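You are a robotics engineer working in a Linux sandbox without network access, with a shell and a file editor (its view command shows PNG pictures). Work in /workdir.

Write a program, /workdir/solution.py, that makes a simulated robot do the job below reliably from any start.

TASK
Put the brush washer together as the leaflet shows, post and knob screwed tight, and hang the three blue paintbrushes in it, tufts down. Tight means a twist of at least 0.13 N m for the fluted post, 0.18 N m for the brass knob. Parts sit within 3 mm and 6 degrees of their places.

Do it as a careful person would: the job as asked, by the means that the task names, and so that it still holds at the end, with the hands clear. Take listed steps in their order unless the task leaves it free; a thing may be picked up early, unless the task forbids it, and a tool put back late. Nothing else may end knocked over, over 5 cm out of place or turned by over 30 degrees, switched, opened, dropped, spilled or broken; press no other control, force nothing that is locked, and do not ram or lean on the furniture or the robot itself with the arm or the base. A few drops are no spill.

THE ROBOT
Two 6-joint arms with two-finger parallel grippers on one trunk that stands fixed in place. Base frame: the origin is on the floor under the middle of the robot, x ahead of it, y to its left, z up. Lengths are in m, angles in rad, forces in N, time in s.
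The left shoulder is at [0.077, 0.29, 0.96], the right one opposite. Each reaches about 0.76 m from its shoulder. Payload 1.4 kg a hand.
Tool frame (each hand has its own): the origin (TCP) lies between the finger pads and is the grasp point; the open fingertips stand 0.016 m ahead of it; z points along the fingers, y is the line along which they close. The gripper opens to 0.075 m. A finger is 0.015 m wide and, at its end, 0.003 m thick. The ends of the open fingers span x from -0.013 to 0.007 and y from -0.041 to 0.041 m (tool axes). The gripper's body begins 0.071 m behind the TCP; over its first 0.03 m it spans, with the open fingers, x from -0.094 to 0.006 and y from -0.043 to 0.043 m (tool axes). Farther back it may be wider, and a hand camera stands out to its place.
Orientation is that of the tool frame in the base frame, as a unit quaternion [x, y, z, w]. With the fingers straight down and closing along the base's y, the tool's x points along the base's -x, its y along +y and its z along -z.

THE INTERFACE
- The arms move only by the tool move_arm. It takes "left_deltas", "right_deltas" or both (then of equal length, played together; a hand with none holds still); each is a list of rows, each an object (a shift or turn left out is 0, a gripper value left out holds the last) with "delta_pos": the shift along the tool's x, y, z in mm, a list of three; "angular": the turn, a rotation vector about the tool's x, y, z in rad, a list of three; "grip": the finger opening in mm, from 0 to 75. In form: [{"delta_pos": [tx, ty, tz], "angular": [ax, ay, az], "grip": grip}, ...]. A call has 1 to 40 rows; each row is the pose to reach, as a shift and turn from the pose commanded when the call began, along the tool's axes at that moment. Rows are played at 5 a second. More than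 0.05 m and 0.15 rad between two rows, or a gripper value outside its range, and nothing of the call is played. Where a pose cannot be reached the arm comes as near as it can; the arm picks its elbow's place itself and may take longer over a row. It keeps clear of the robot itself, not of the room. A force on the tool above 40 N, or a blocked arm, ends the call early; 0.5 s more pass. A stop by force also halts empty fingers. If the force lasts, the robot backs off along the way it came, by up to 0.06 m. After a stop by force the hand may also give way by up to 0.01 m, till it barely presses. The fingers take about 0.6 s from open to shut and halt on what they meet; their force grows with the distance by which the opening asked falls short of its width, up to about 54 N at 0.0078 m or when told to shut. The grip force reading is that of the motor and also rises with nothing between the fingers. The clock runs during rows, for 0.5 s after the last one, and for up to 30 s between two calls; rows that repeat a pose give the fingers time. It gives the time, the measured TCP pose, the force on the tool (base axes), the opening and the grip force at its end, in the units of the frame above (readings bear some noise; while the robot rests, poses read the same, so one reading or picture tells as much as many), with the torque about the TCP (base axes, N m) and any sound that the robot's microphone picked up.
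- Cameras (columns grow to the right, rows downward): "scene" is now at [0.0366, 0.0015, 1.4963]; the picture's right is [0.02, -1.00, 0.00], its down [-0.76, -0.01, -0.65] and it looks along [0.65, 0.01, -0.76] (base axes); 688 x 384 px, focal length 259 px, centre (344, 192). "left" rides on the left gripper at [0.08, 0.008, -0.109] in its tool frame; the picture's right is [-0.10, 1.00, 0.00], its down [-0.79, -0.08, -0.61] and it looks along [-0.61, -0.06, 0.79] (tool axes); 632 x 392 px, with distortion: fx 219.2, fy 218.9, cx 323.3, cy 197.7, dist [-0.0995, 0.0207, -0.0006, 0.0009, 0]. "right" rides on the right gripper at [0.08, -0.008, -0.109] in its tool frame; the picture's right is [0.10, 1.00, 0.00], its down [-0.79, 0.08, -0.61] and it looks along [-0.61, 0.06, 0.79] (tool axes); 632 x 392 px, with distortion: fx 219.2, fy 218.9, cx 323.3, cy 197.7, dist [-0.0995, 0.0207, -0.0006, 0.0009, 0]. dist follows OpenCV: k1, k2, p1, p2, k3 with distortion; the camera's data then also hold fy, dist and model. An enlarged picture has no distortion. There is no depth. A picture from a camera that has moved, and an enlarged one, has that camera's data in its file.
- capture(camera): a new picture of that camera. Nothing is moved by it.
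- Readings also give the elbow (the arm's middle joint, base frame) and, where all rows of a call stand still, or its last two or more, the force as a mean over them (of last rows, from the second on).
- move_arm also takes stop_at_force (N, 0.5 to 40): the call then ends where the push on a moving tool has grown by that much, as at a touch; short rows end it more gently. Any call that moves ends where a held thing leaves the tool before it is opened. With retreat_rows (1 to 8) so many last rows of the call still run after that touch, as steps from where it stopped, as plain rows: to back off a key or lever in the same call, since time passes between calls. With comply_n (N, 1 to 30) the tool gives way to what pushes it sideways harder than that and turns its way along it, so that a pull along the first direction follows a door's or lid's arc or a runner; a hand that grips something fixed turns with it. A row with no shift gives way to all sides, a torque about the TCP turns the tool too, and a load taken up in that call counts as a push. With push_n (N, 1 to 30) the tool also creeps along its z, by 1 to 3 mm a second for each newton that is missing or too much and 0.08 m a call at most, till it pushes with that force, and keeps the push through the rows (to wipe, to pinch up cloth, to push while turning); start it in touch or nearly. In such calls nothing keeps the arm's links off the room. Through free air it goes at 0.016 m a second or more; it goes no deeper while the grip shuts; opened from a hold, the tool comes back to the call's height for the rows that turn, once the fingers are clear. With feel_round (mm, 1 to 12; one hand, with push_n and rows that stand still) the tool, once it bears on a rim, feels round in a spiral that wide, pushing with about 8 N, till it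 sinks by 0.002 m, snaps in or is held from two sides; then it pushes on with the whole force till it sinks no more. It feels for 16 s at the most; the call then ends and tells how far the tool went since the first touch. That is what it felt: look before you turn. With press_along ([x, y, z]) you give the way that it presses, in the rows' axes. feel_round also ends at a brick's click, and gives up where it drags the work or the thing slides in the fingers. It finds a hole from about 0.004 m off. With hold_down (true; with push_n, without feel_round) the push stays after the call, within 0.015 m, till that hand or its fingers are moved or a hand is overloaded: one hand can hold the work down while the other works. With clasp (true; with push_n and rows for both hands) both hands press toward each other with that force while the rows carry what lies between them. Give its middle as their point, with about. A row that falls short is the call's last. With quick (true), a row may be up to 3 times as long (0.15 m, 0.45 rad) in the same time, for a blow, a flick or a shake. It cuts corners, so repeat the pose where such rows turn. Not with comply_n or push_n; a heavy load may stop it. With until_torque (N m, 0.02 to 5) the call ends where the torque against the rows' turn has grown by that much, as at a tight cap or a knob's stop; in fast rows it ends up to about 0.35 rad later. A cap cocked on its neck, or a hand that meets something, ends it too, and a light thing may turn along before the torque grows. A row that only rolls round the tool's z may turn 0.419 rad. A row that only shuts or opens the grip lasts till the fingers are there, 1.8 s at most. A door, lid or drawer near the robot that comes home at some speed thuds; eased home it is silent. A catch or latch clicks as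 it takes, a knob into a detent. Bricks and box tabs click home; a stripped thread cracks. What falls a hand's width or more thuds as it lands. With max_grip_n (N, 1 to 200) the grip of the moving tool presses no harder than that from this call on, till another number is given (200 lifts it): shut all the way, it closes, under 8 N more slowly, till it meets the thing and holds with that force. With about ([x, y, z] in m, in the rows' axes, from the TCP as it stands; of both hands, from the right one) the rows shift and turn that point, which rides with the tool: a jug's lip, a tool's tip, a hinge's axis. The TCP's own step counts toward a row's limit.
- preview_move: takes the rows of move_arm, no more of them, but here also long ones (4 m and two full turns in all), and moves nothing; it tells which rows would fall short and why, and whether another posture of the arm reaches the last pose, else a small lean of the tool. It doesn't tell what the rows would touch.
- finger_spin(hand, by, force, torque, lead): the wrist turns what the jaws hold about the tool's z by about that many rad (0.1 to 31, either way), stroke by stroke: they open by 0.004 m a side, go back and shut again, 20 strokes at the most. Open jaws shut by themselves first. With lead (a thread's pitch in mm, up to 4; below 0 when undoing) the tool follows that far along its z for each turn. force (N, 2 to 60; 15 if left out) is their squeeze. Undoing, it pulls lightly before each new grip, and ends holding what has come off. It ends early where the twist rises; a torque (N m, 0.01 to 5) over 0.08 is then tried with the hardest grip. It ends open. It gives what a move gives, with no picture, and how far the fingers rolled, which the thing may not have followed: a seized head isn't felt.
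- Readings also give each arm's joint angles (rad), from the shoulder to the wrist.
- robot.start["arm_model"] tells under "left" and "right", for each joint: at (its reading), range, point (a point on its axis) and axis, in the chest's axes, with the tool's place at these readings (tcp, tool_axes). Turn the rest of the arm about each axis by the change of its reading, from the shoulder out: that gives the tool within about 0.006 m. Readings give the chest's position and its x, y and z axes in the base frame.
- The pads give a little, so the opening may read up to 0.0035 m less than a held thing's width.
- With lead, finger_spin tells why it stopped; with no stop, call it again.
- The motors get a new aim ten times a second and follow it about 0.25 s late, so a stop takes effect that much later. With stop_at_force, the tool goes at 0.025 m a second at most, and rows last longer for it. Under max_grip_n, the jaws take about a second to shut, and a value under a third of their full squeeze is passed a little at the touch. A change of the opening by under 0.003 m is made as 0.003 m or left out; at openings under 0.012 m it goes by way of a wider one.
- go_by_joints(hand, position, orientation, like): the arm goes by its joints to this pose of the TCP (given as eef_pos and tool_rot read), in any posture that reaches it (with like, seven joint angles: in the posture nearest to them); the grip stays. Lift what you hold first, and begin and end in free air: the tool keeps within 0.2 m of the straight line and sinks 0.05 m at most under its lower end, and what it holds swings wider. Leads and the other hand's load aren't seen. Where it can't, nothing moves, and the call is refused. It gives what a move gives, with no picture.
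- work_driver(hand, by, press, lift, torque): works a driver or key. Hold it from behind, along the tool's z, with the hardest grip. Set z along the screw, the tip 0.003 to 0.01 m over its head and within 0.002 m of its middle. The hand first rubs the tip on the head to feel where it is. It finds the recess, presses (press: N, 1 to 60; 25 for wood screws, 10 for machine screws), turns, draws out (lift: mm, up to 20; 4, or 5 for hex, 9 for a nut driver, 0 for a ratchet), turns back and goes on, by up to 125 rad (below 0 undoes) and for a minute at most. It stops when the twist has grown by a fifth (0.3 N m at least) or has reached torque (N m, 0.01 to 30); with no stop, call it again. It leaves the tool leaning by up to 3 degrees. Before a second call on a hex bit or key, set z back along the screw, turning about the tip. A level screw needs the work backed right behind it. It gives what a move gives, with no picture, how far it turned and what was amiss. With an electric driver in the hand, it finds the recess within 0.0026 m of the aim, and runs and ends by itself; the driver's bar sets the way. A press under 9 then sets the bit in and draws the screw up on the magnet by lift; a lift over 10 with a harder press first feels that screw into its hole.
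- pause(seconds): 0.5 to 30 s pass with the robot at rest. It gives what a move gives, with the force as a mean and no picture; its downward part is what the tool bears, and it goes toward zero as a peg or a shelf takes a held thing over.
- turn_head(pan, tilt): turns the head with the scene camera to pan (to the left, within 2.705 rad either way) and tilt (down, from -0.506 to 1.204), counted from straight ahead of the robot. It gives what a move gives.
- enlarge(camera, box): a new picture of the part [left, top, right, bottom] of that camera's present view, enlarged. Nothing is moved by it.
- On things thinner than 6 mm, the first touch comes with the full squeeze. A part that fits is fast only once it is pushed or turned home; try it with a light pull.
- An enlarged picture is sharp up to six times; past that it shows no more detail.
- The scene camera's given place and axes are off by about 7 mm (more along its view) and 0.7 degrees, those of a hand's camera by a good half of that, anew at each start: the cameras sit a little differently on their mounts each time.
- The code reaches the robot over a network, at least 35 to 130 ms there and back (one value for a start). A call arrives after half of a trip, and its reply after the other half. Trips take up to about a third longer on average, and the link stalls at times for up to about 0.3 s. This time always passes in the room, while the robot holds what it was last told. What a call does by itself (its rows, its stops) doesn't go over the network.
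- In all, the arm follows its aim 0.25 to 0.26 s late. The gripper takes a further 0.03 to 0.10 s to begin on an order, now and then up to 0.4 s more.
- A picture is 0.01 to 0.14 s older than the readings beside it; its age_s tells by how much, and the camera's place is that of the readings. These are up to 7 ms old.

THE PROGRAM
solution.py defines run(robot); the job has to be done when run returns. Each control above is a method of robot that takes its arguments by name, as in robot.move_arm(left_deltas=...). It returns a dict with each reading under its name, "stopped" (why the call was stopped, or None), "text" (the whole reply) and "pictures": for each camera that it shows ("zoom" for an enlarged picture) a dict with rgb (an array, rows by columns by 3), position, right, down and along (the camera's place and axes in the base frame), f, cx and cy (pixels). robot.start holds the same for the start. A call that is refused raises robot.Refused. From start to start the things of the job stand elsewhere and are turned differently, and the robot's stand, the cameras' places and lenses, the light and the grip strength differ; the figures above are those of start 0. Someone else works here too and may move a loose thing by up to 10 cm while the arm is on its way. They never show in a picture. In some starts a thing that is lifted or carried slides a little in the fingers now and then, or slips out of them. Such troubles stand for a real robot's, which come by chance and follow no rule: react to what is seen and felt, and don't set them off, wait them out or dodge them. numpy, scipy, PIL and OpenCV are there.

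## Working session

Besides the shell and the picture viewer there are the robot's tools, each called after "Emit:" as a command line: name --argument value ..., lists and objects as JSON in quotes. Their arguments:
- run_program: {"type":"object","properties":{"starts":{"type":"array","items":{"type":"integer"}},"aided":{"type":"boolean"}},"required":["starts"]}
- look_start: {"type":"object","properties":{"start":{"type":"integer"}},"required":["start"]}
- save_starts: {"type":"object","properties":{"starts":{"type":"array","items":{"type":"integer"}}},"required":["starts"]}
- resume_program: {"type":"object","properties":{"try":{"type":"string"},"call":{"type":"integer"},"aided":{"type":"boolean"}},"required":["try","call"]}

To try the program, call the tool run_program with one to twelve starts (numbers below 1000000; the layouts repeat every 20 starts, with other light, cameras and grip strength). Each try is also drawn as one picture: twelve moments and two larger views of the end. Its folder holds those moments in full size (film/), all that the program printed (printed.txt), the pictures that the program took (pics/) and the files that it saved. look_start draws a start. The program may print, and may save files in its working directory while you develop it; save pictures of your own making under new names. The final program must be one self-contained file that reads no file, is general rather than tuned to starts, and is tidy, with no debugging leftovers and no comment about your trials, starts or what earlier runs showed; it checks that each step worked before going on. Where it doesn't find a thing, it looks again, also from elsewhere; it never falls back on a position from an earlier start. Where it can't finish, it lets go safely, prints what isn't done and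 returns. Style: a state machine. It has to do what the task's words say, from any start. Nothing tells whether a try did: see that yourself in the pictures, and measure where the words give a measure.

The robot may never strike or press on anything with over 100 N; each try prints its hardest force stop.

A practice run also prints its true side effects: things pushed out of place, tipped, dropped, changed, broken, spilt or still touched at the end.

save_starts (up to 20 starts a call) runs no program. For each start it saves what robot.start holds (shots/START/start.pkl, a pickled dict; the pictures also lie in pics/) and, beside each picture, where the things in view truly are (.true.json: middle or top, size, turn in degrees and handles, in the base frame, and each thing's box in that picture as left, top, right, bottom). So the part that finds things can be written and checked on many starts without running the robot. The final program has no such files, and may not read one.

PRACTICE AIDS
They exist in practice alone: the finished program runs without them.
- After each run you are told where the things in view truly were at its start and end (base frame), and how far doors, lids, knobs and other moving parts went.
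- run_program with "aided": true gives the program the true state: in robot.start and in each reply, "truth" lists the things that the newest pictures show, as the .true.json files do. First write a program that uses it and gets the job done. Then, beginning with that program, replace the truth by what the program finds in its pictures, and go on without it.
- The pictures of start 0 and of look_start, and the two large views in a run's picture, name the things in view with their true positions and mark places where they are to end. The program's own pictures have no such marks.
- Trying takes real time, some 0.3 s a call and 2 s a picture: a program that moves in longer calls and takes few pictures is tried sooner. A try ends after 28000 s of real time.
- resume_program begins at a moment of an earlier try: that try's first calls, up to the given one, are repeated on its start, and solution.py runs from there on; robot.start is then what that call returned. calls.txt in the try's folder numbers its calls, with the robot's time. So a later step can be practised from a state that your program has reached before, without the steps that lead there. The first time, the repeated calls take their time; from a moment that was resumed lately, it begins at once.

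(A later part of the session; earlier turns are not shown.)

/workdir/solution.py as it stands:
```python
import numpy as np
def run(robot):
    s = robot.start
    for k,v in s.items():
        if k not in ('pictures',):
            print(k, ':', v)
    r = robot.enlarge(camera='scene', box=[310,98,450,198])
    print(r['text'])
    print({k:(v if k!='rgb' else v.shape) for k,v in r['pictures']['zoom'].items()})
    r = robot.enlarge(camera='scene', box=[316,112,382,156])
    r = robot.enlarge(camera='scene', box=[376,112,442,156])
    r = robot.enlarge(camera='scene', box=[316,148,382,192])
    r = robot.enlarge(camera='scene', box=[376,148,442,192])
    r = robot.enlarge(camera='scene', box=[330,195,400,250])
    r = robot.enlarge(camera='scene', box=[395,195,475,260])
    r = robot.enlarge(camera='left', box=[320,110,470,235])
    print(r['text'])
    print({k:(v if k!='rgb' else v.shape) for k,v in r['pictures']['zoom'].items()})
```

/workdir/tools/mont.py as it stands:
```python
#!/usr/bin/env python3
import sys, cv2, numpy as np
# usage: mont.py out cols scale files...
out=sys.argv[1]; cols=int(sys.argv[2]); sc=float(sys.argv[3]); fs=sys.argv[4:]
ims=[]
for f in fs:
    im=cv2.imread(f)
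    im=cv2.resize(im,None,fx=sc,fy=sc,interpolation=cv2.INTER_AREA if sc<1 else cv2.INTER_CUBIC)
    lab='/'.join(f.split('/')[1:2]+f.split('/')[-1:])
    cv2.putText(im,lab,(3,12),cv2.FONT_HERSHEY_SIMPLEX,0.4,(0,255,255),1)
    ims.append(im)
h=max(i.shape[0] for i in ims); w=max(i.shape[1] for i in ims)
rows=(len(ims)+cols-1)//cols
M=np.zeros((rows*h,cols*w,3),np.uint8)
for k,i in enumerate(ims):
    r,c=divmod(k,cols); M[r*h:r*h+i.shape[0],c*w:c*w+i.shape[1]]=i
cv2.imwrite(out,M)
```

View /workdir/v/a.png

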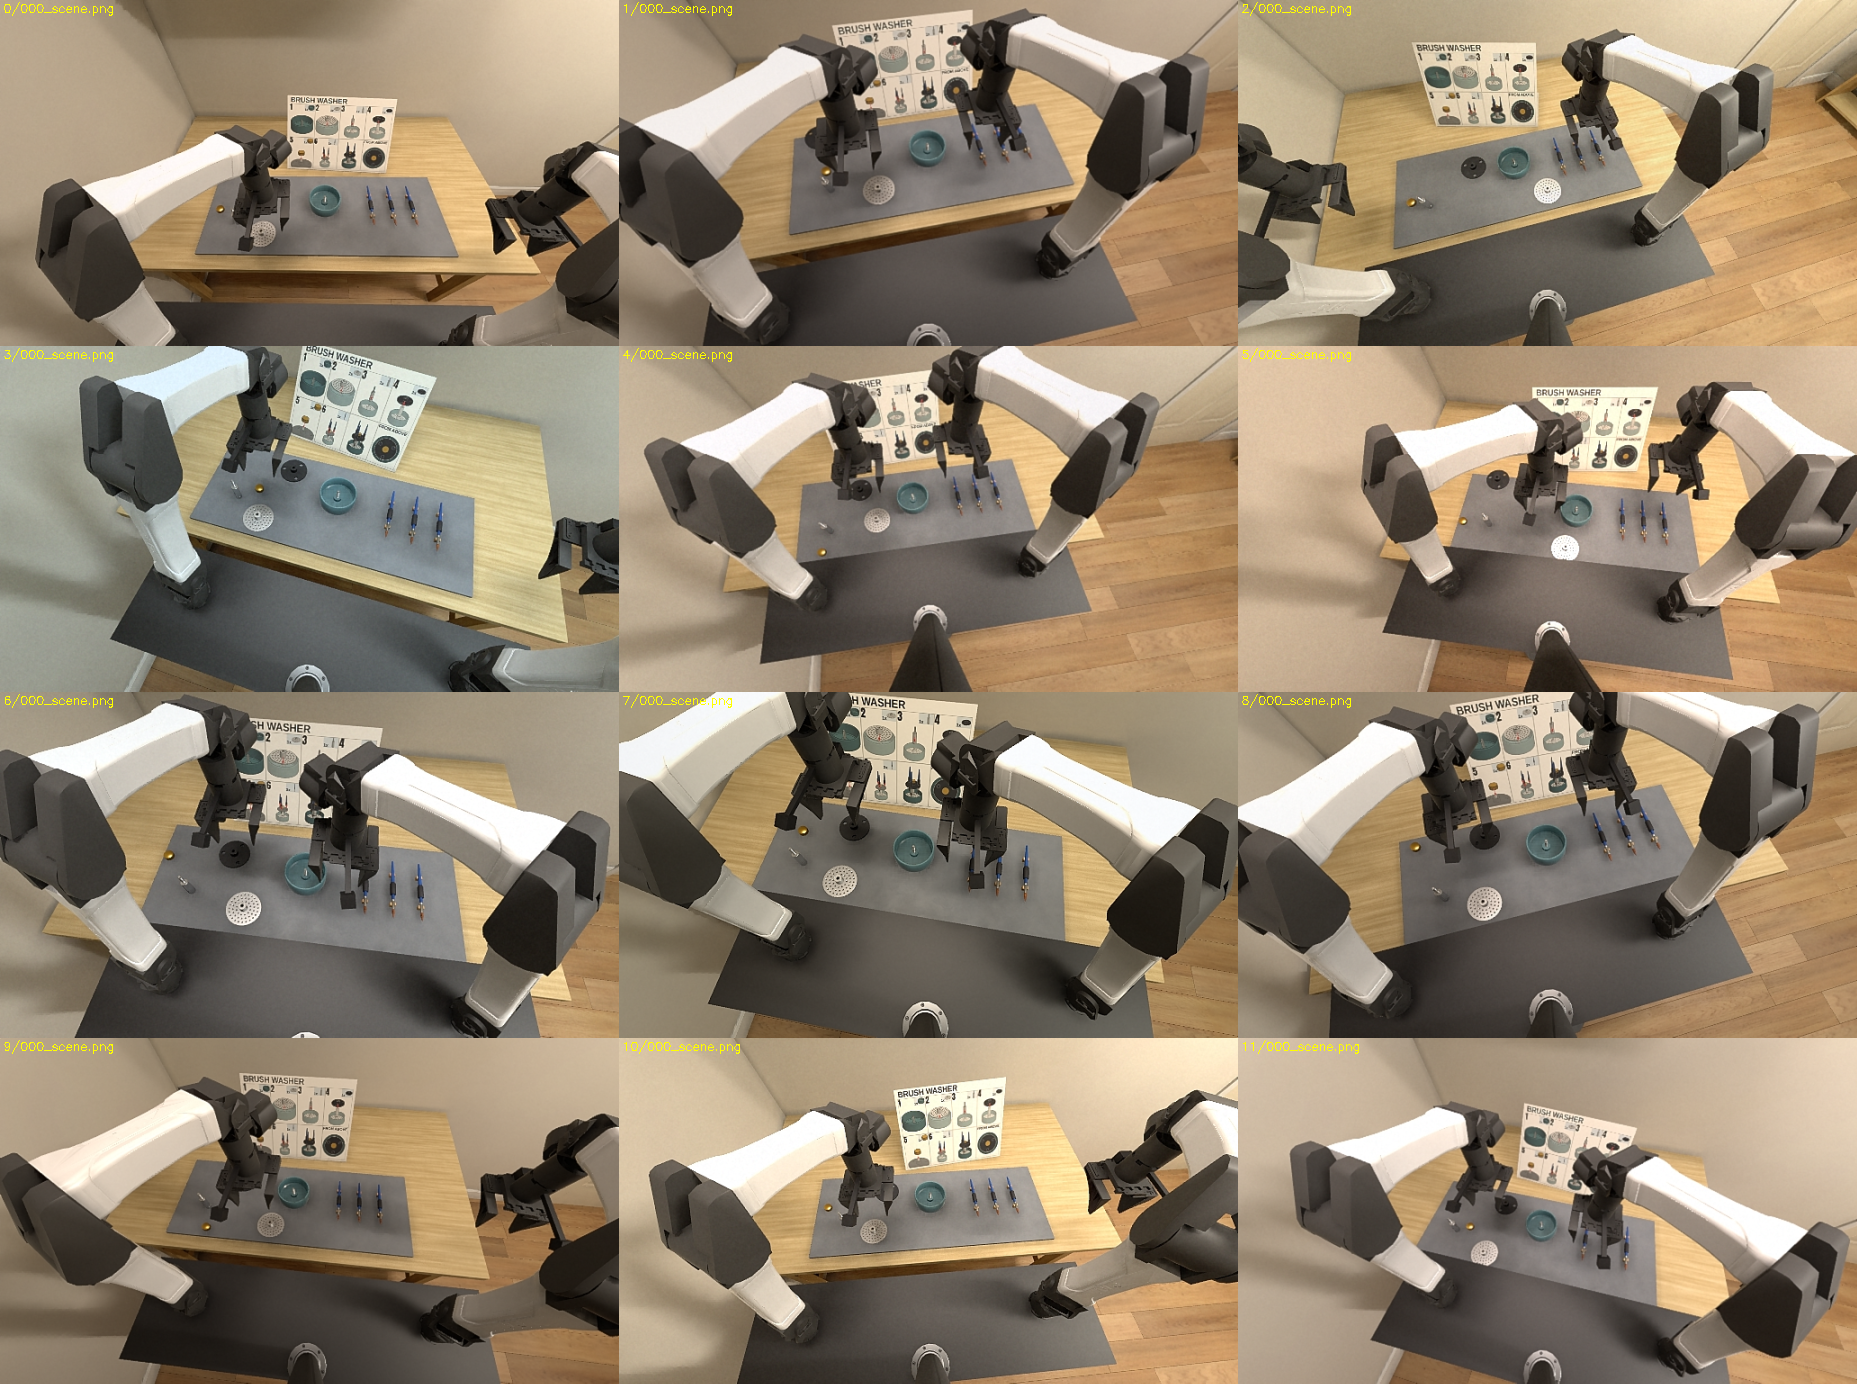

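View /workdir/v/b.png

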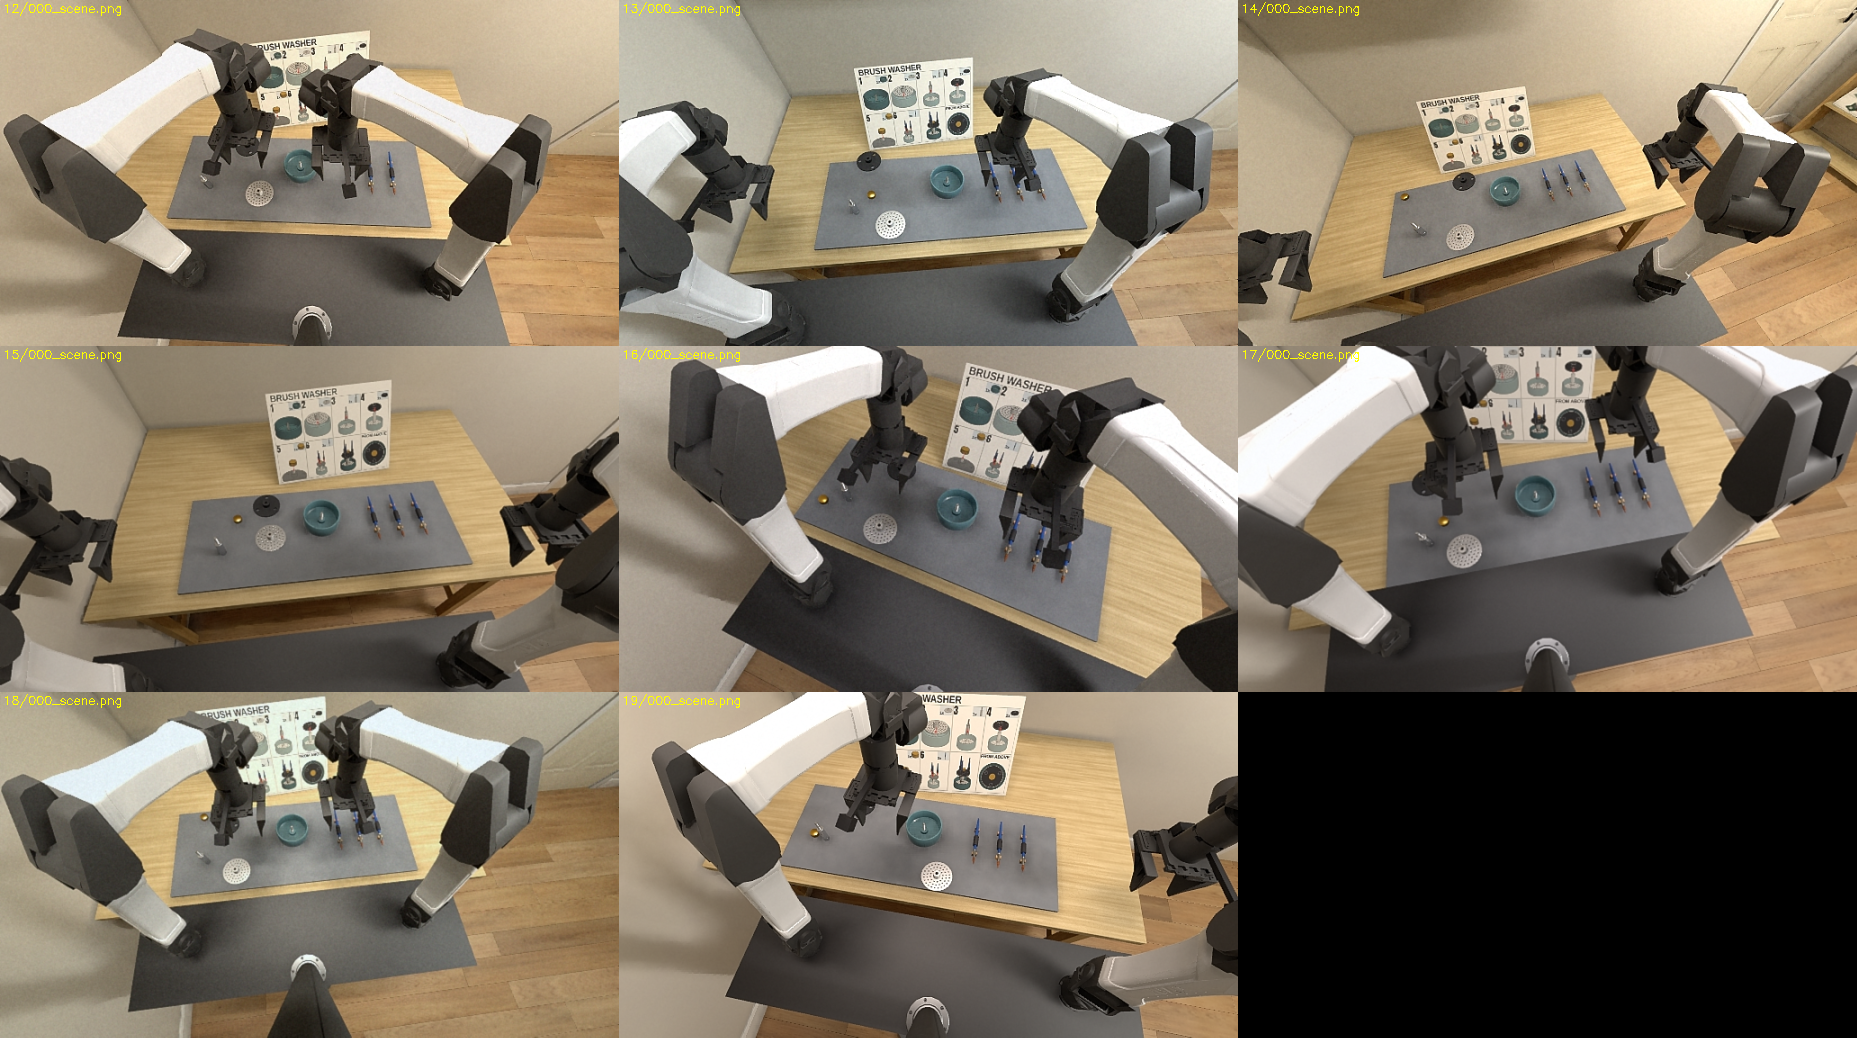

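```bash
cd /workdir; mkdir -p src; cat > tools/kin.py <<'EOF'
import numpy as np, pickle
from scipy.spatial.transform import Rotation as Rot
from scipy.optimize import least_squares
class Chain:
    def __init__(s, m, chest=(0,0,0.96)):
        s.at=np.array(m['at']); s.rng=np.array(m['range']); s.pt=np.array(m['point'])+chest
        s.ax=np.array(m['axis']); s.tcp=np.array(m['tcp'])+chest; s.R=np.array(m['tool_axes']).T
        s.idx=[i for i in range(7) if np.linalg.norm(s.ax[i])>0.5]
    def fk(s,q,full=False):
        R=np.eye(3); t=np.zeros(3); P=[];A=[]
        for i in s.idx:
            P.append(R@s.pt[i]+t); A.append(R@s.ax[i])
            Ri=Rot.from_rotvec(s.ax[i]/np.linalg.norm(s.ax[i])*(q[i]-s.at[i])).as_matrix()
            t=t+R@(s.pt[i]-Ri@s.pt[i]); R=R@Ri
        if full: return R@s.tcp+t, R@s.R, np.array(P), np.array(A)
        return R@s.tcp+t, R@s.R
    def ik(s,p,R,q0=None):
        q=np.array(s.at if q0 is None else q0,float)
        for it in range(100):
            pp,RR,P,A=s.fk(q,True)
            e=np.r_[p-pp,0.2*Rot.from_matrix(R@RR.T).as_rotvec()]
            if np.linalg.norm(e)<1e-4: break
            J=np.vstack([np.cross(A,pp-P).T,0.2*A.T])
            d=np.linalg.solve(J.T@J+1e-4*np.eye(6),J.T@e)
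            d*=min(1,0.3/np.abs(d).max())
            q[s.idx]+=d; q=np.clip(q,s.rng[:,0],s.rng[:,1])
        return q,np.linalg.norm(e)
DOWN=np.diag([-1.,1,-1])
def rz(a): return Rot.from_rotvec([0,0,a]).as_matrix()
def ry(a): return Rot.from_rotvec([0,a,0]).as_matrix()
def rx(a): return Rot.from_rotvec([a,0,0]).as_matrix()
if __name__=='__main__':
    np.set_printoptions(precision=3,suppress=True,linewidth=160)
    st=pickle.load(open('shots/0/start.pkl','rb'))
    L=Chain(st['arm_model']['left']); Rr=Chain(st['arm_model']['right'])
    for k in range(1,6):
        s2=pickle.load(open(f'shots/{k}/start.pkl','rb'))
        p,R=L.fk(s2['left_joint angles']); print(p-s2['left_eef_pos'], Rot.from_matrix(R@Rot.from_quat(s2['left_tool_rot']).as_matrix().T).as_rotvec())
    for x in (0.21,0.3,0.37,0.52,0.63):
        for y in (-0.095,0.105,0.3,0.48):
            for z in (0.76,0.88,0.95):
                q,e=L.ik(np.array([x,y,z]),DOWN); print('L down',x,y,z,q,round(e,3))
    for a in (0,20,30,45):
        for x,y in ((0.36,-0.065),(0.36,-0.3),(0.36,-0.415),(0.51,-0.165),(0.51,-0.415),(0.46,-0.065)):
            q,e=Rr.ik(np.array([x,y,0.76]),ry(np.radians(a))@DOWN); print('R pick',a,x,y,q,round(e,3))
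EOF
python3 tools/kin.py
```

```text
[-0.001 -0.    -0.   ] [-0.001  0.001 -0.   ]
[ 0.    -0.001  0.   ] [ 0.     0.001 -0.001]
[0. 0. 0.] [ 0.     0.001 -0.   ]
[ 0. -0. -0.] [ 0.001 -0.    -0.002]
[-0.  0. -0.] [ 0.001 -0.     0.002]
L down 0.21 -0.095 0.76 [1.114 0.877 0.    1.468 0.796 1.571 1.114] 0.0
L down 0.21 -0.095 0.88 [1.114 0.705 0.    1.268 1.168 1.571 1.114] 0.0
L down 0.21 -0.095 0.95 [1.114 0.696 0.    1.004 1.441 1.571 1.114] 0.0
L down 0.21 0.105 0.76 [0.788 0.406 0.    2.335 0.4   1.571 0.788] 0.0
L down 0.21 0.105 0.88 [0.788 0.093 0.    2.136 0.912 1.571 0.788] 0.0
L down 0.21 0.105 0.95 [0.788 0.019 0.    1.926 1.197 1.571 0.788] 0.0
L down 0.21 0.3 0.76 [0.    0.187 0.    2.677 0.278 1.571 0.   ] 0.0
L down 0.21 0.3 0.88 [ 0.    -0.225  0.     2.431  0.936  1.571  0.   ] 0.0
L down 0.21 0.3 0.95 [ 0.    -0.297  0.     2.196  1.243  1.571  0.   ] 0.0
L down 0.21 0.48 0.76 [-0.748  0.379  0.     2.381  0.382  1.571 -0.748] 0.0
L down 0.21 0.48 0.88 [-0.748  0.055  0.     2.178  0.909  1.571 -0.748] 0.0
L down 0.21 0.48 0.95 [-0.748 -0.02   0.     1.965  1.197  1.571 -0.748] 0.0
L down 0.3 -0.095 0.76 [0.948 1.06  0.    1.11  0.971 1.571 0.948] 0.0
L down 0.3 -0.095 0.88 [0.948 0.947 0.    0.84  1.355 1.571 0.948] 0.0
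L down 0.3 -0.095 0.95 [0.947 1.031 0.    0.367 1.536 1.57  0.95 ] 0.082
L down 0.3 0.105 0.76 [0.602 0.59  0.    2.011 0.541 1.571 0.602] 0.0
L down 0.3 0.105 0.88 [0.602 0.341 0.    1.829 0.972 1.571 0.602] 0.0
L down 0.3 0.105 0.95 [0.602 0.281 0.    1.622 1.238 1.571 0.602] 0.0
L down 0.3 0.3 0.76 [0.    0.429 0.    2.296 0.417 1.571 0.   ] 0.0
L down 0.3 0.3 0.88 [0.    0.126 0.    2.1   0.916 1.571 0.   ] 0.0
L down 0.3 0.3 0.95 [0.    0.053 0.    1.891 1.198 1.571 0.   ] 0.0
L down 0.3 0.48 0.76 [-0.565  0.567  0.     2.051  0.523  1.571 -0.565] 0.0
L down 0.3 0.48 0.88 [-0.565  0.312  0.     1.868  0.962  1.571 -0.565] 0.0
L down 0.3 0.48 0.95 [-0.565  0.25   0.     1.663  1.229  1.571 -0.565] 0.0
L down 0.37 -0.095 0.76 [0.84  1.365 0.    0.5   1.276 1.571 0.84 ] 0.0
L down 0.37 -0.095 0.88 [0.84  1.166 0.    0.429 1.455 1.57  0.844] 0.038
L down 0.37 -0.095 0.95 [0.839 1.064 0.    0.356 1.449 1.568 0.847] 0.076
L down 0.37 0.105 0.76 [0.504 0.761 0.    1.692 0.689 1.571 0.504] 0.0
L down 0.37 0.105 0.88 [0.504 0.559 0.    1.507 1.076 1.571 0.504] 0.0
L down 0.37 0.105 0.95 [0.504 0.523 0.    1.281 1.337 1.571 0.504] 0.0
L down 0.37 0.3 0.76 [0.    0.616 0.    1.963 0.563 1.571 0.   ] 0.0
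L down 0.37 0.3 0.88 [0.    0.375 0.    1.782 0.985 1.571 0.   ] 0.0
L down 0.37 0.3 0.95 [0.    0.318 0.    1.574 1.25  1.571 0.   ] 0.0
L down 0.37 0.48 0.76 [-0.47   0.739  0.     1.732  0.67   1.571 -0.47 ] 0.0
L down 0.37 0.48 0.88 [-0.47   0.532  0.     1.548  1.061  1.571 -0.47 ] 0.0
L down 0.37 0.48 0.95 [-0.47   0.493  0.     1.327  1.322  1.571 -0.47 ] 0.0
L down 0.52 -0.095 0.76 [0.664 1.379 0.    0.482 1.114 1.571 0.683] 0.074
L down 0.52 -0.095 0.88 [0.663 1.241 0.    0.359 1.386 1.567 0.681] 0.095
L down 0.52 -0.095 0.95 [0.662 1.129 0.    0.356 1.392 1.565 0.684] 0.102
L down 0.52 0.105 0.76 [0.369 1.504 0.    0.215 1.408 1.571 0.37 ] 0.004
L down 0.52 0.105 0.88 [0.369 1.18  0.    0.408 1.43  1.57  0.371] 0.037
L down 0.52 0.105 0.95 [0.368 1.069 0.    0.356 1.435 1.569 0.373] 0.072
L down 0.52 0.3 0.76 [0.    1.15  0.    0.932 1.059 1.571 0.   ] 0.0
L down 0.52 0.3 0.88 [0.    1.097 0.    0.556 1.489 1.571 0.   ] 0.0
L down 0.52 0.3 0.95 [0.    0.971 0.    0.511 1.536 1.571 0.   ] 0.07
L down 0.52 0.48 0.76 [-0.343  1.493  0.     0.24   1.408  1.571 -0.343] 0.0
L down 0.52 0.48 0.88 [-0.343  1.204  0.     0.351  1.458  1.571 -0.345] 0.047
L down 0.52 0.48 0.95 [-0.342  1.135  0.     0.222  1.536  1.573 -0.348] 0.037
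L down 0.63 -0.095 0.76 [0.571 1.413 0.    0.43  1.047 1.572 0.596] 0.144
L down 0.63 -0.095 0.88 [0.57  1.269 0.    0.356 1.251 1.568 0.597] 0.159
L down 0.63 -0.095 0.95 [0.569 1.168 0.    0.356 1.328 1.565 0.6  ] 0.175
L down 0.63 0.105 0.76 [0.307 1.374 0.    0.489 1.098 1.571 0.317] 0.076
L down 0.63 0.105 0.88 [0.307 1.239 0.    0.362 1.383 1.569 0.316] 0.099
L down 0.63 0.105 0.95 [0.306 1.129 0.    0.356 1.392 1.568 0.317] 0.105
L down 0.63 0.3 0.76 [0.    1.591 0.    0.042 1.402 1.571 0.   ] 0.059
L down 0.63 0.3 0.88 [0.    1.173 0.    0.469 1.353 1.571 0.   ] 0.073
L down 0.63 0.3 0.95 [0.    1.101 0.    0.383 1.394 1.571 0.   ] 0.083
L down 0.63 0.48 0.76 [-0.285  1.45   0.     0.335  1.22   1.571 -0.292] 0.079
L down 0.63 0.48 0.88 [-0.284  1.378  0.     0.074  1.536  1.572 -0.293] 0.095
L down 0.63 0.48 0.95 [-0.284  1.282  0.     0.035  1.536  1.573 -0.295] 0.101
R pick 0 0.36 -0.065 [0.599 0.799 0.    1.618 0.724 1.571 0.599] 0.0
R pick 0 0.36 -0.3 [ 0.     0.588  0.     2.013  0.54   1.571 -0.   ] 0.0
R pick 0 0.36 -0.415 [-0.323  0.64   0.     1.919  0.583  1.571 -0.323] 0.0
R pick 0 0.51 -0.165 [0.267 1.199 0.    0.833 1.109 1.571 0.267] 0.0
R pick 0 0.51 -0.415 [-0.229  1.168  0.     0.895  1.078  1.571 -0.229] 0.0
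R pick 0 0.46 -0.065 [0.487 1.14  0.    0.952 1.05  1.571 0.487] 0.0
R pick 20 0.36 -0.065 [0.533 1.105 0.    1.142 1.198 1.396 0.506] 0.0
R pick 20 0.36 -0.3 [ 0.     0.889  0.     1.587  1.015  1.571 -0.   ] 0.0
R pick 20 0.36 -0.415 [-0.281  0.937  0.     1.488  1.053  1.666 -0.265] 0.0
R pick 20 0.51 -0.165 [0.241 1.629 0.    0.035 1.536 1.488 0.236] 0.048
R pick 20 0.51 -0.415 [-0.206  1.483  0.     0.335  1.433  1.642 -0.201] 0.06
R pick 20 0.46 -0.065 [0.44  1.486 0.    0.335 1.442 1.423 0.428] 0.055
R pick 30 0.36 -0.065 [0.509 1.319 0.    0.805 1.485 1.325 0.45 ] 0.0
R pick 30 0.36 -0.3 [ 0.     1.06   0.     1.353  1.252  1.571 -0.   ] 0.0
R pick 30 0.36 -0.415 [-0.267  1.111  0.     1.243  1.296  1.703 -0.232] 0.0
R pick 30 0.51 -0.165 [0.228 1.397 0.    0.532 1.485 1.449 0.235] 0.07
R pick 30 0.51 -0.415 [-0.197  1.501  0.     0.335  1.427  1.673 -0.187] 0.091
R pick 30 0.46 -0.065 [0.42  1.583 0.    0.193 1.536 1.358 0.402] 0.059
R pick 45 0.36 -0.065 [0.48  1.571 0.    0.36  1.528 1.233 0.37 ] 0.142
R pick 45 0.36 -0.3 [0.    1.357 0.    0.933 1.536 1.571 0.   ] 0.032
R pick 45 0.36 -0.415 [-0.251  1.447  0.     0.726  1.536  1.747 -0.18 ] 0.063
R pick 45 0.51 -0.165 [0.216 1.47  0.    0.473 1.41  1.404 0.196] 0.122
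R pick 45 0.51 -0.415 [-0.186  1.528  0.     0.335  1.424  1.713 -0.163] 0.138
R pick 45 0.46 -0.065 [0.398 1.662 0.    0.102 1.536 1.276 0.344] 0.112
```

```bash
cd /workdir; python3 tools/mont.py v/a.png 2 1.3 shots/2/pics/000_left.png shots/2/pics/000_right.png shots/7/pics/000_left.png shots/7/pics/000_right.png; for i in 0 1 2 3 4 5 6 7; do python3 -c "
import json
for c in ('scene','left','right'):
    d=json.load(open('shots/$i/pics/000_%s.json'%c)); print($i,c,{k:d[k] for k in d if k not in ('right','down','along')})
"; done
```

```text
0 scene {'position': [0.0366, 0.0015, 1.4963], 'f': 258.8, 'cx': 344.0, 'cy': 192.0, 'age_s': 0.047}
0 left {'position': [0.2311, 0.1298, 1.0766], 'f': 219.2, 'cx': 323.3, 'cy': 197.7, 'fy': 218.9, 'dist': [-0.0995, 0.0207, -0.0006, 0.0009, 0], 'model': 'radial', 'age_s': 0.018}
0 right {'position': [0.1759, -0.4817, 1.0761], 'f': 219.2, 'cx': 323.3, 'cy': 197.7, 'fy': 218.9, 'dist': [-0.0995, 0.0207, -0.0006, 0.0009, 0], 'model': 'radial', 'age_s': 0.023}
1 scene {'position': [0.0195, -0.0126, 1.4788], 'f': 288.9, 'cx': 344.0, 'cy': 192.0, 'age_s': 0.114}
1 left {'position': [0.2418, 0.0999, 1.0754], 'f': 219.2, 'cx': 323.3, 'cy': 197.7, 'fy': 218.9, 'dist': [-0.0995, 0.0207, -0.0006, 0.0009, 0], 'model': 'radial', 'age_s': 0.104}
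1 right {'position': [0.2556, -0.2151, 1.0761], 'f': 219.2, 'cx': 323.3, 'cy': 197.7, 'fy': 218.9, 'dist': [-0.0995, 0.0207, -0.0006, 0.0009, 0], 'model': 'radial', 'age_s': 0.105}
2 scene {'position': [0.0161, -0.0167, 1.4767], 'f': 246.4, 'cx': 344.0, 'cy': 192.0, 'age_s': 0.093}
2 left {'position': [0.1951, 0.4475, 1.0753], 'f': 219.2, 'cx': 323.3, 'cy': 197.7, 'fy': 218.9, 'dist': [-0.0995, 0.0207, -0.0006, 0.0009, 0], 'model': 'radial', 'age_s': 0.098}
2 right {'position': [0.2457, -0.2295, 1.0766], 'f': 219.2, 'cx': 323.3, 'cy': 197.7, 'fy': 218.9, 'dist': [-0.0995, 0.0207, -0.0006, 0.0009, 0], 'model': 'radial', 'age_s': 0.093}
3 scene {'position': [0.0185, 0.019, 1.4792], 'f': 295.7, 'cx': 344.0, 'cy': 192.0, 'age_s': 0.086}
3 left {'position': [0.2829, 0.2538, 1.0762], 'f': 219.2, 'cx': 323.3, 'cy': 197.7, 'fy': 218.9, 'dist': [-0.0995, 0.0207, -0.0006, 0.0009, 0], 'model': 'radial', 'age_s': 0.099}
3 right {'position': [0.1982, -0.4434, 1.0728], 'f': 219.2, 'cx': 323.3, 'cy': 197.7, 'fy': 218.9, 'dist': [-0.0995, 0.0207, -0.0006, 0.0009, 0], 'model': 'radial', 'age_s': 0.071}
4 scene {'position': [0.0122, -0.0085, 1.4726], 'f': 232.9, 'cx': 344.0, 'cy': 192.0, 'age_s': 0.114}
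4 left {'position': [0.2307, 0.1294, 1.0759], 'f': 219.2, 'cx': 323.3, 'cy': 197.7, 'fy': 218.9, 'dist': [-0.0995, 0.0207, -0.0006, 0.0009, 0], 'model': 'radial', 'age_s': 0.098}
4 right {'position': [0.2268, -0.1372, 1.1159], 'f': 219.2, 'cx': 323.3, 'cy': 197.7, 'fy': 218.9, 'dist': [-0.0995, 0.0207, -0.0006, 0.0009, 0], 'model': 'radial', 'age_s': 0.12}
5 scene {'position': [0.0179, 0.0075, 1.4748], 'f': 244.9, 'cx': 344.0, 'cy': 192.0, 'age_s': 0.036}
5 left {'position': [0.1852, 0.0723, 1.0759], 'f': 219.2, 'cx': 323.3, 'cy': 197.7, 'fy': 218.9, 'dist': [-0.0995, 0.0207, -0.0006, 0.0009, 0], 'model': 'radial', 'age_s': 0.048}
5 right {'position': [0.2811, -0.2761, 1.0759], 'f': 219.2, 'cx': 323.3, 'cy': 197.7, 'fy': 218.9, 'dist': [-0.0995, 0.0207, -0.0006, 0.0009, 0], 'model': 'radial', 'age_s': 0.02}
6 scene {'position': [0.0221, 0.008, 1.4804], 'f': 311.1, 'cx': 344.0, 'cy': 192.0, 'age_s': 0.093}
6 left {'position': [0.2595, 0.2096, 1.0767], 'f': 219.2, 'cx': 323.3, 'cy': 197.7, 'fy': 218.9, 'dist': [-0.0995, 0.0207, -0.0006, 0.0009, 0], 'model': 'radial', 'age_s': 0.094}
6 right {'position': [0.1919, -0.0368, 1.0752], 'f': 219.2, 'cx': 323.3, 'cy': 197.7, 'fy': 218.9, 'dist': [-0.0995, 0.0207, -0.0006, 0.0009, 0], 'model': 'radial', 'age_s': 0.097}
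7 scene {'position': [0.0164, 0.0098, 1.4758], 'f': 310.7, 'cx': 344.0, 'cy': 192.0, 'age_s': 0.123}
7 left {'position': [0.2287, 0.2535, 1.1072], 'f': 219.2, 'cx': 323.3, 'cy': 197.7, 'fy': 218.9, 'dist': [-0.0995, 0.0207, -0.0006, 0.0009, 0], 'model': 'radial', 'age_s': 0.101}
7 right {'position': [0.1914, -0.0426, 1.0753], 'f': 219.2, 'cx': 323.3, 'cy': 197.7, 'fy': 218.9, 'dist': [-0.0995, 0.0207, -0.0006, 0.0009, 0], 'model': 'radial', 'age_s': 0.124}
```

View /workdir/v/a.png

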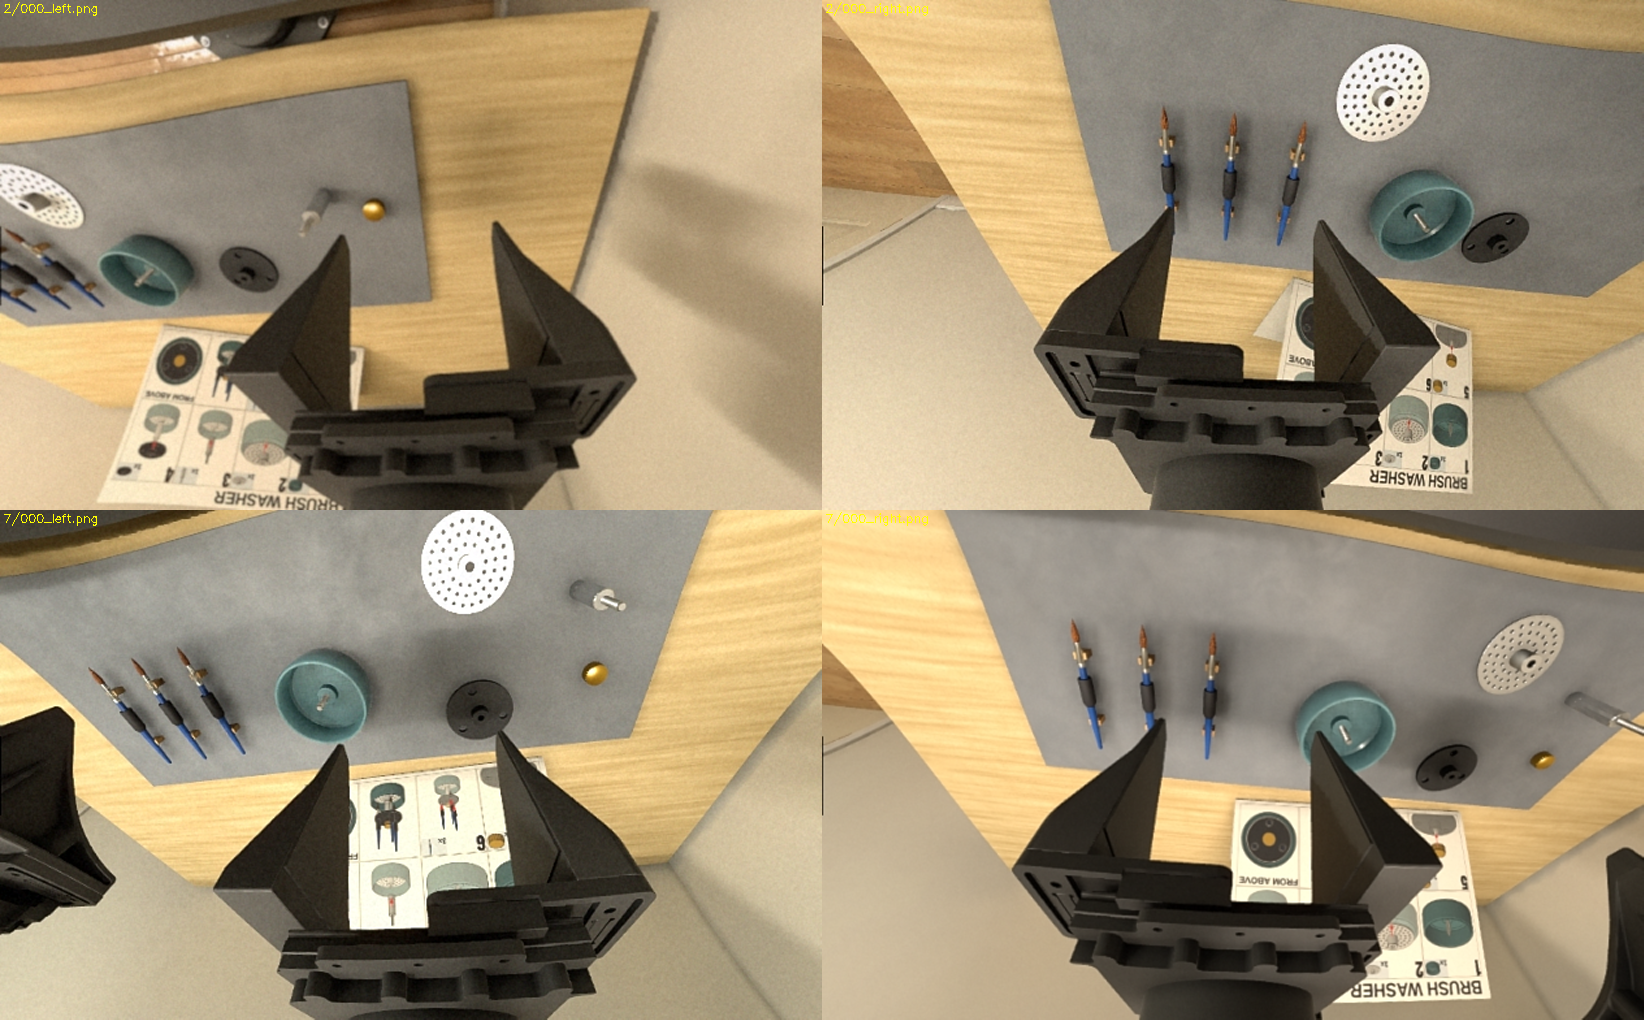

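```bash
cd /workdir; cat > src/explib.py <<'EOF'
import numpy as np, pickle, time, cv2, os, sys
from scipy.spatial.transform import Rotation as Rot
np.set_printoptions(precision=4,suppress=True,linewidth=170)
DOWN=np.diag([-1.,1,-1])
def rz(a): return Rot.from_rotvec([0,0,a]).as_matrix()
def ry(a): return Rot.from_rotvec([0,a,0]).as_matrix()
def rx(a): return Rot.from_rotvec([a,0,0]).as_matrix()
def lean(yaw,tilt): return rz(np.radians(yaw))@ry(-np.radians(tilt))@DOWN
LOG=[]
class Arm:
    def __init__(s,robot,side):
        s.r=robot; s.side=side; s.take(robot.start); s.cp=s.p.copy(); s.cR=s.R.copy()
    def take(s,r):
        s.last=r; s.p=np.array(r[s.side+'_eef_pos']); s.R=Rot.from_quat(r[s.side+'_tool_rot']).as_matrix()
        s.q=np.array(r[s.side+'_joint angles']); s.F=np.array(r[s.side+'_contact_force']); s.M=np.array(r[s.side+'_moment']); s.open=r[s.side+'_opening']
    def rows(s,poses,grip=None):
        rows=[]
        for p,R in poses:
            row={'delta_pos':(1000*s.cR.T@(p-s.cp)).tolist(),'angular':Rot.from_matrix(s.cR.T@R).as_rotvec().tolist()}
            if grip is not None: row['grip']=grip
            rows.append(row)
        return rows
    def go(s,p=None,R=None,grip=None,step=0.03,astep=0.12,hold=0,quiet=False,**kw):
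        p=s.cp if p is None else np.array(p,float); R=s.cR if R is None else R
        w=Rot.from_matrix(s.cR.T@R).as_rotvec()
        n=int(max(1,np.ceil(np.linalg.norm(p-s.cp)/step),np.ceil(np.linalg.norm(w)/astep)))
        poses=[(s.cp+(p-s.cp)*k/n, s.cR@Rot.from_rotvec(w*k/n).as_matrix()) for k in range(1,n+1)]
        poses+=[poses[-1]]*hold
        return s.play(poses,grip,quiet,**kw)
    def play(s,poses,grip=None,quiet=False,**kw):
        for i in range(0,len(poses),40):
            ch=poses[i:i+40]
            r=s.r.move_arm(**{s.side+'_deltas':s.rows(ch,grip)},**kw)
            s.cp,s.cR=ch[-1]; s.take(r)
            if r['stopped']: break
        if not quiet: s.show()
        return r
    def show(s,tag=''):
        r=s.last
        print(tag,s.side,'t',r['time'],'p',s.p,'err mm',np.round(1000*(s.p-s.cp),1),'deg',np.round(np.degrees(Rot.from_matrix(s.R@s.cR.T).as_rotvec()),1),'F',s.F,'M',s.M,'open',s.open,r[s.side+'_grip_force'],r['stopped'],list(r['pictures']))
    def joints(s,p,R):
        r=s.r.go_by_joints(hand=s.side,position=list(map(float,p)),orientation=Rot.from_matrix(R).as_quat().tolist())
        s.cp=np.array(p,float); s.cR=R; s.take(r); s.show('J'); return r
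def project(c,P):
    P=np.atleast_2d(P)-c['position']; x=P@c['right']/(P@c['along']); y=P@c['down']/(P@c['along'])
    if 'dist' in c:
        k1,k2,p1,p2,k3=c['dist']; r2=x*x+y*y; g=1+k1*r2+k2*r2*r2+k3*r2**3
        x,y=x*g+2*p1*x*y+p2*(r2+2*x*x), y*g+p1*(r2+2*y*y)+2*p2*x*y
    return np.c_[c['f']*x+c['cx'],c.get('fy',c['f'])*y+c['cy']]
def rec(tag,cam,r,key,arms):
    pic=dict(r['pictures'][key]); d=dict(tag=tag,cam=cam,pic=pic,reply={k:v for k,v in r.items() if k!='pictures'})
    for a in arms: d[a.side]=dict(p=a.p,R=a.R,q=a.q,cp=a.cp,cR=a.cR,F=a.F,M=a.M,open=a.open)
    LOG.append(d); return pic
def snap(robot,cam,tag,arms=()):
    return rec(tag,cam,robot.capture(camera=cam),cam,arms)
def zoom(robot,cam,full,P,size,tag,arms=()):
    P=np.array(P,float); uv=project(full,P)[0]; d=(P-full['position'])@full['along']
    H,W=full['rgb'].shape[:2]
    h=min(H,max(H/6,size*full['f']/d)); w=h*W/H
    u=np.clip(uv[0],w/2,W-w/2); v=np.clip(uv[1],h/2,H-h/2)
    box=[int(round(x)) for x in (u-w/2,v-h/2,u+w/2,v+h/2)]
    p=rec(tag,cam,robot.enlarge(camera=cam,box=box),'zoom',arms); LOG[-1]['box']=box; return p
def dump():
    pickle.dump(LOG,open('log.pkl','wb'))
def truth(r,name): return [t for t in r['truth'] if name in t['name']]
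EOF
cat > src/e1.py <<'EOF'
def run(robot):
    print(os.getcwd(), os.listdir('.'), os.path.exists('/workdir/src'))
    L=Arm(robot,'left'); R=Arm(robot,'right'); A=(L,R)
    T={t['name']:np.array(t['centre']) for t in robot.start['truth']}
    pot=T['washer pot']
    try:
        t0=time.time()
        r=R.go([0.25,-0.40,1.0],DOWN); print(r['text'], time.time()-t0)
        L.go([0.22,0.52,1.0],lean(30,0))
        r=robot.turn_head(pan=0.2,tilt=1.15); print(list(r['pictures']))
        t0=time.time()
        full=snap(robot,'scene','over',A); print(LOG[-1]['reply'], time.time()-t0)
        for n in ('washer pot','washer sieve','brush holder disc','fluted post','brass knob','blue paintbrush'):
            zoom(robot,'scene',full,T[n],0.19 if 'paint' in n else 0.1,n,A)
        for x,y,z,yaw,tilt in [(0.3,0.3,0.95,0,0),(0.35,0.2,0.92,0,0),(0.4,0.1,0.9,0,0),(0.4,0.1,0.9,-45,0),(0.4,0.1,0.9,-90,0),(0.4,0.1,0.9,-45,0),(0.4,0.1,0.9,0,0),(0.4,0.1,0.9,45,0),
                               (0.4,0.1,0.9,0,20),(0.4,0.1,0.9,-45,20),(0.45,0.05,0.92,-45,30),(0.5,0.0,0.92,-45,30),(0.42,-0.05,0.92,-80,30),(0.3,0.1,0.9,-90,0),(0.3,0.3,0.95,0,0)]:
            L.go([x,y,z],lean(yaw,tilt),hold=2)
            snap(robot,'left','cal',A)
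        for g in (75,50,30,20,10,0):
            L.go(grip=g,hold=3); f=snap(robot,'left','fing%d'%g,A)
            zoom(robot,'left',f,L.p,0.07,'fingz%d'%g,A)
        L.go(grip=75)
        for d in ([1,0,0],[0,1,0],[0,0,1]):
            for k in (1,1,1,1,1,1,-1,-1,-1,-1,-1,-1,-1,-1,1,1):
                L.go(L.cp+0.001*k*np.array(d))
        L.go([0.36,0.2,0.92],lean(0,0),grip=30)
        R.go([0.36,-0.1,0.93],lean(90,60))
        f=snap(robot,'right','side',A)
        zoom(robot,'right',f,L.p+[0,0,0.08],0.25,'grip',A)
        zoom(robot,'right',f,L.p+[0,0,0.01],0.08,'grip',A)
        zoom(robot,'right',f,pot,0.1,'pot',A)
        L.go([0.36,0.2,0.92],lean(-90,0),grip=30)
        f=snap(robot,'right','side',A)
        zoom(robot,'right',f,L.p+[0,0,0.08],0.25,'grip',A)
        zoom(robot,'right',f,L.p+[0,0,0.01],0.08,'grip',A)
    finally:
        dump()
EOF
cat src/explib.py src/e1.py > solution.py
```

```text
(no output)
```

Emit:
run_program --starts '[7]' --aided true

```text
start 7: the program ran to its end; ended at 98 s after 117 calls; force stops 0; side effects: none; picture: runs/003_start7/film.png
truly, at the start (base frame, m): washer sieve middle [0.253, 0.295, 0.753], turned -56.0 degrees; brush holder disc middle [0.429, 0.302, 0.752], turned 45.0 degrees; blue paintbrush middle [0.36, -0.065, 0.758], turned -90.0 degrees; blue paintbrush middle [0.36, -0.14, 0.758], turned -90.0 degrees; blue paintbrush middle [0.36, -0.215, 0.758], turned -90.0 degrees; fluted post middle [0.29, 0.415, 0.787], turned -90.0 degrees; brass knob middle [0.389, 0.45, 0.75], turned -144.0 degrees; washer pot middle [0.37, 0.105, 0.767], turned -90.0 degrees; brush washer board middle [0.34, 0.105, 0.744], turned -90.0 degrees; brush washer leaflet middle [0.634,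 0.198, 0.863], turned -88.0 degrees
truly, at the end (base frame, m): washer sieve middle [0.253, 0.295, 0.753], turned -56.0 degrees; brush holder disc middle [0.429, 0.302, 0.752], turned 45.0 degrees; blue paintbrush middle [0.36, -0.065, 0.758], turned -90.0 degrees; blue paintbrush middle [0.36, -0.14, 0.758], turned -90.0 degrees; blue paintbrush middle [0.36, -0.215, 0.758], turned -90.0 degrees; fluted post middle [0.29, 0.415, 0.787], turned -90.0 degrees; brass knob middle [0.389, 0.45, 0.75], turned -144.0 degrees; washer pot middle [0.37, 0.105, 0.767], turned -90.0 degrees; brush washer board middle [0.34, 0.105, 0.744], turned -90.0 degrees; brush washer leaflet middle [0.634, 0.198, 0.863], turned -88.0 degrees
 open 0.0746 0.0 None []
 left t 79.5 p [0.2991 0.2994 0.9502] err mm [-0.9 -0.6 -2.8] deg [0.1 0.3 0.1] F [ 0.   0.3 -1.4] M [-0.01  0.01  0.01] open 0.0746 0.1 None []
 left t 80.2 p [0.2991 0.2985 0.9515] err mm [-0.9 -1.5 -2.5] deg [ 0.1  0.5 -0.1] F [-1.  -0.6 -0.9] M [-0.04  0.01 -0.03] open 0.0746 0.1 None []
 left t 81.0 p [0.2997 0.2994 0.9528] err mm [-0.3 -0.6 -2.2] deg [ 0.1  0.3 -0. ] F [ 0.2  0.6 -1. ] M [-0.03 -0.06  0.  ] open 0.0746 0.0 None []
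 left t 81.7 p [0.2998 0.2999 0.9531] err mm [-0.2 -0.1 -2.9] deg [0.1 0.3 0.1] F [0.6 0.5 0.3] M [-0.02 -0.03  0.05] open 0.0746 0.0 None []
 left t 82.5 p [0.2999 0.2998 0.9531] err mm [-0.1 -0.2 -1.9] deg [0.1 0.3 0.1] F [-0.5 -0.9 -0.5] M [0.01 0.   0.  ] open 0.0746 0.1 None []
 left t 83.2 p [0.3002 0.2998 0.9529] err mm [ 0.2 -0.2 -1.1] deg [0.1 0.2 0.1] F [ 1.1  0.4 -0.2] M [-0.01 -0.02  0.01] open 0.0746 0.0 None []
 left t 84.0 p [0.3002 0.2998 0.953 ] err mm [ 0.2 -0.2  0. ] deg [0.1 0.2 0.1] F [-0.5  0.1 -0.5] M [-0.02  0.    0.02] open 0.0746 0.1 None []
 left t 84.7 p [0.3002 0.2993 0.9524] err mm [ 0.2 -0.7  0.4] deg [ 0.1  0.1 -0. ] F [-0.6  0.   1.6] M [-0.03  0.02  0.  ] open 0.0746 0.1 None []
 left t 85.5 p [0.3002 0.2997 0.9513] err mm [ 0.2 -0.3  0.3] deg [ 0.1  0.1 -0. ] F [-0.2  0.6  0.1] M [ 0.03  0.02 -0.02] open 0.0746 0.0 None []
 left t 86.2 p [0.3002 0.2993 0.9503] err mm [ 0.2 -0.7  0.3] deg [ 0.1  0.1 -0. ] F [-0.8  0.3  0. ] M [ 0.02  0.02 -0.02] open 0.0746 0.0 None []
 left t 87.0 p [0.3002 0.2993 0.9503] err mm [ 0.2 -0.7  1.3] deg [ 0.1  0.1 -0. ] F [-0.1  0.8  0.5] M [-0.02 -0.01 -0.01] open 0.0746 0.1 None []
 left t 87.7 p [0.3002 0.2998 0.9488] err mm [ 0.2 -0.2  0.8] deg [0.1 0.  0.1] F [0.8 0.8 0.3] M [ 0.    0.01 -0.02] open 0.0746 0.1 None []
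 left t 88.5 p [0.3001 0.2999 0.949 ] err mm [ 0.1 -0.1  0. ] deg [0.1 0.  0.1] F [-0.4  0.  -0.4] M [0.   0.   0.01] open 0.0746 0.0 None []
 left t 89.3 p [0.2999 0.2995 0.949 ] err mm [-0.1 -0.5 -1. ] deg [ 0.1  0.1 -0. ] F [-0.4 -0.1 -0.6] M [-0.01 -0.01  0.  ] open 0.0746 0.1 None []
 left t 90.8 p [0.3571 0.2026 0.9176] err mm [-2.9  2.6 -2.4] deg [-0.1  0.3 -0.2] F [-1.6  1.3  0.1] M [0.   0.01 0.03] open 0.0304 0.1 None []
 right t 94.7 p [ 0.3596 -0.1004  0.9268] err mm [-0.4 -0.4 -3.2] deg [-0.1  0.2 -0.4] F [ 1.5 -0.5 -0.3] M [0.01 0.03 0.04] open 0.0749 0.1 None []
 left t 98.2 p [0.3606 0.2005 0.9187] err mm [ 0.6  0.5 -1.3] deg [0.2 0.2 0.5] F [0.  0.6 0.5] M [ 0.   -0.02 -0.02] open 0.0304 0.1 None []
```

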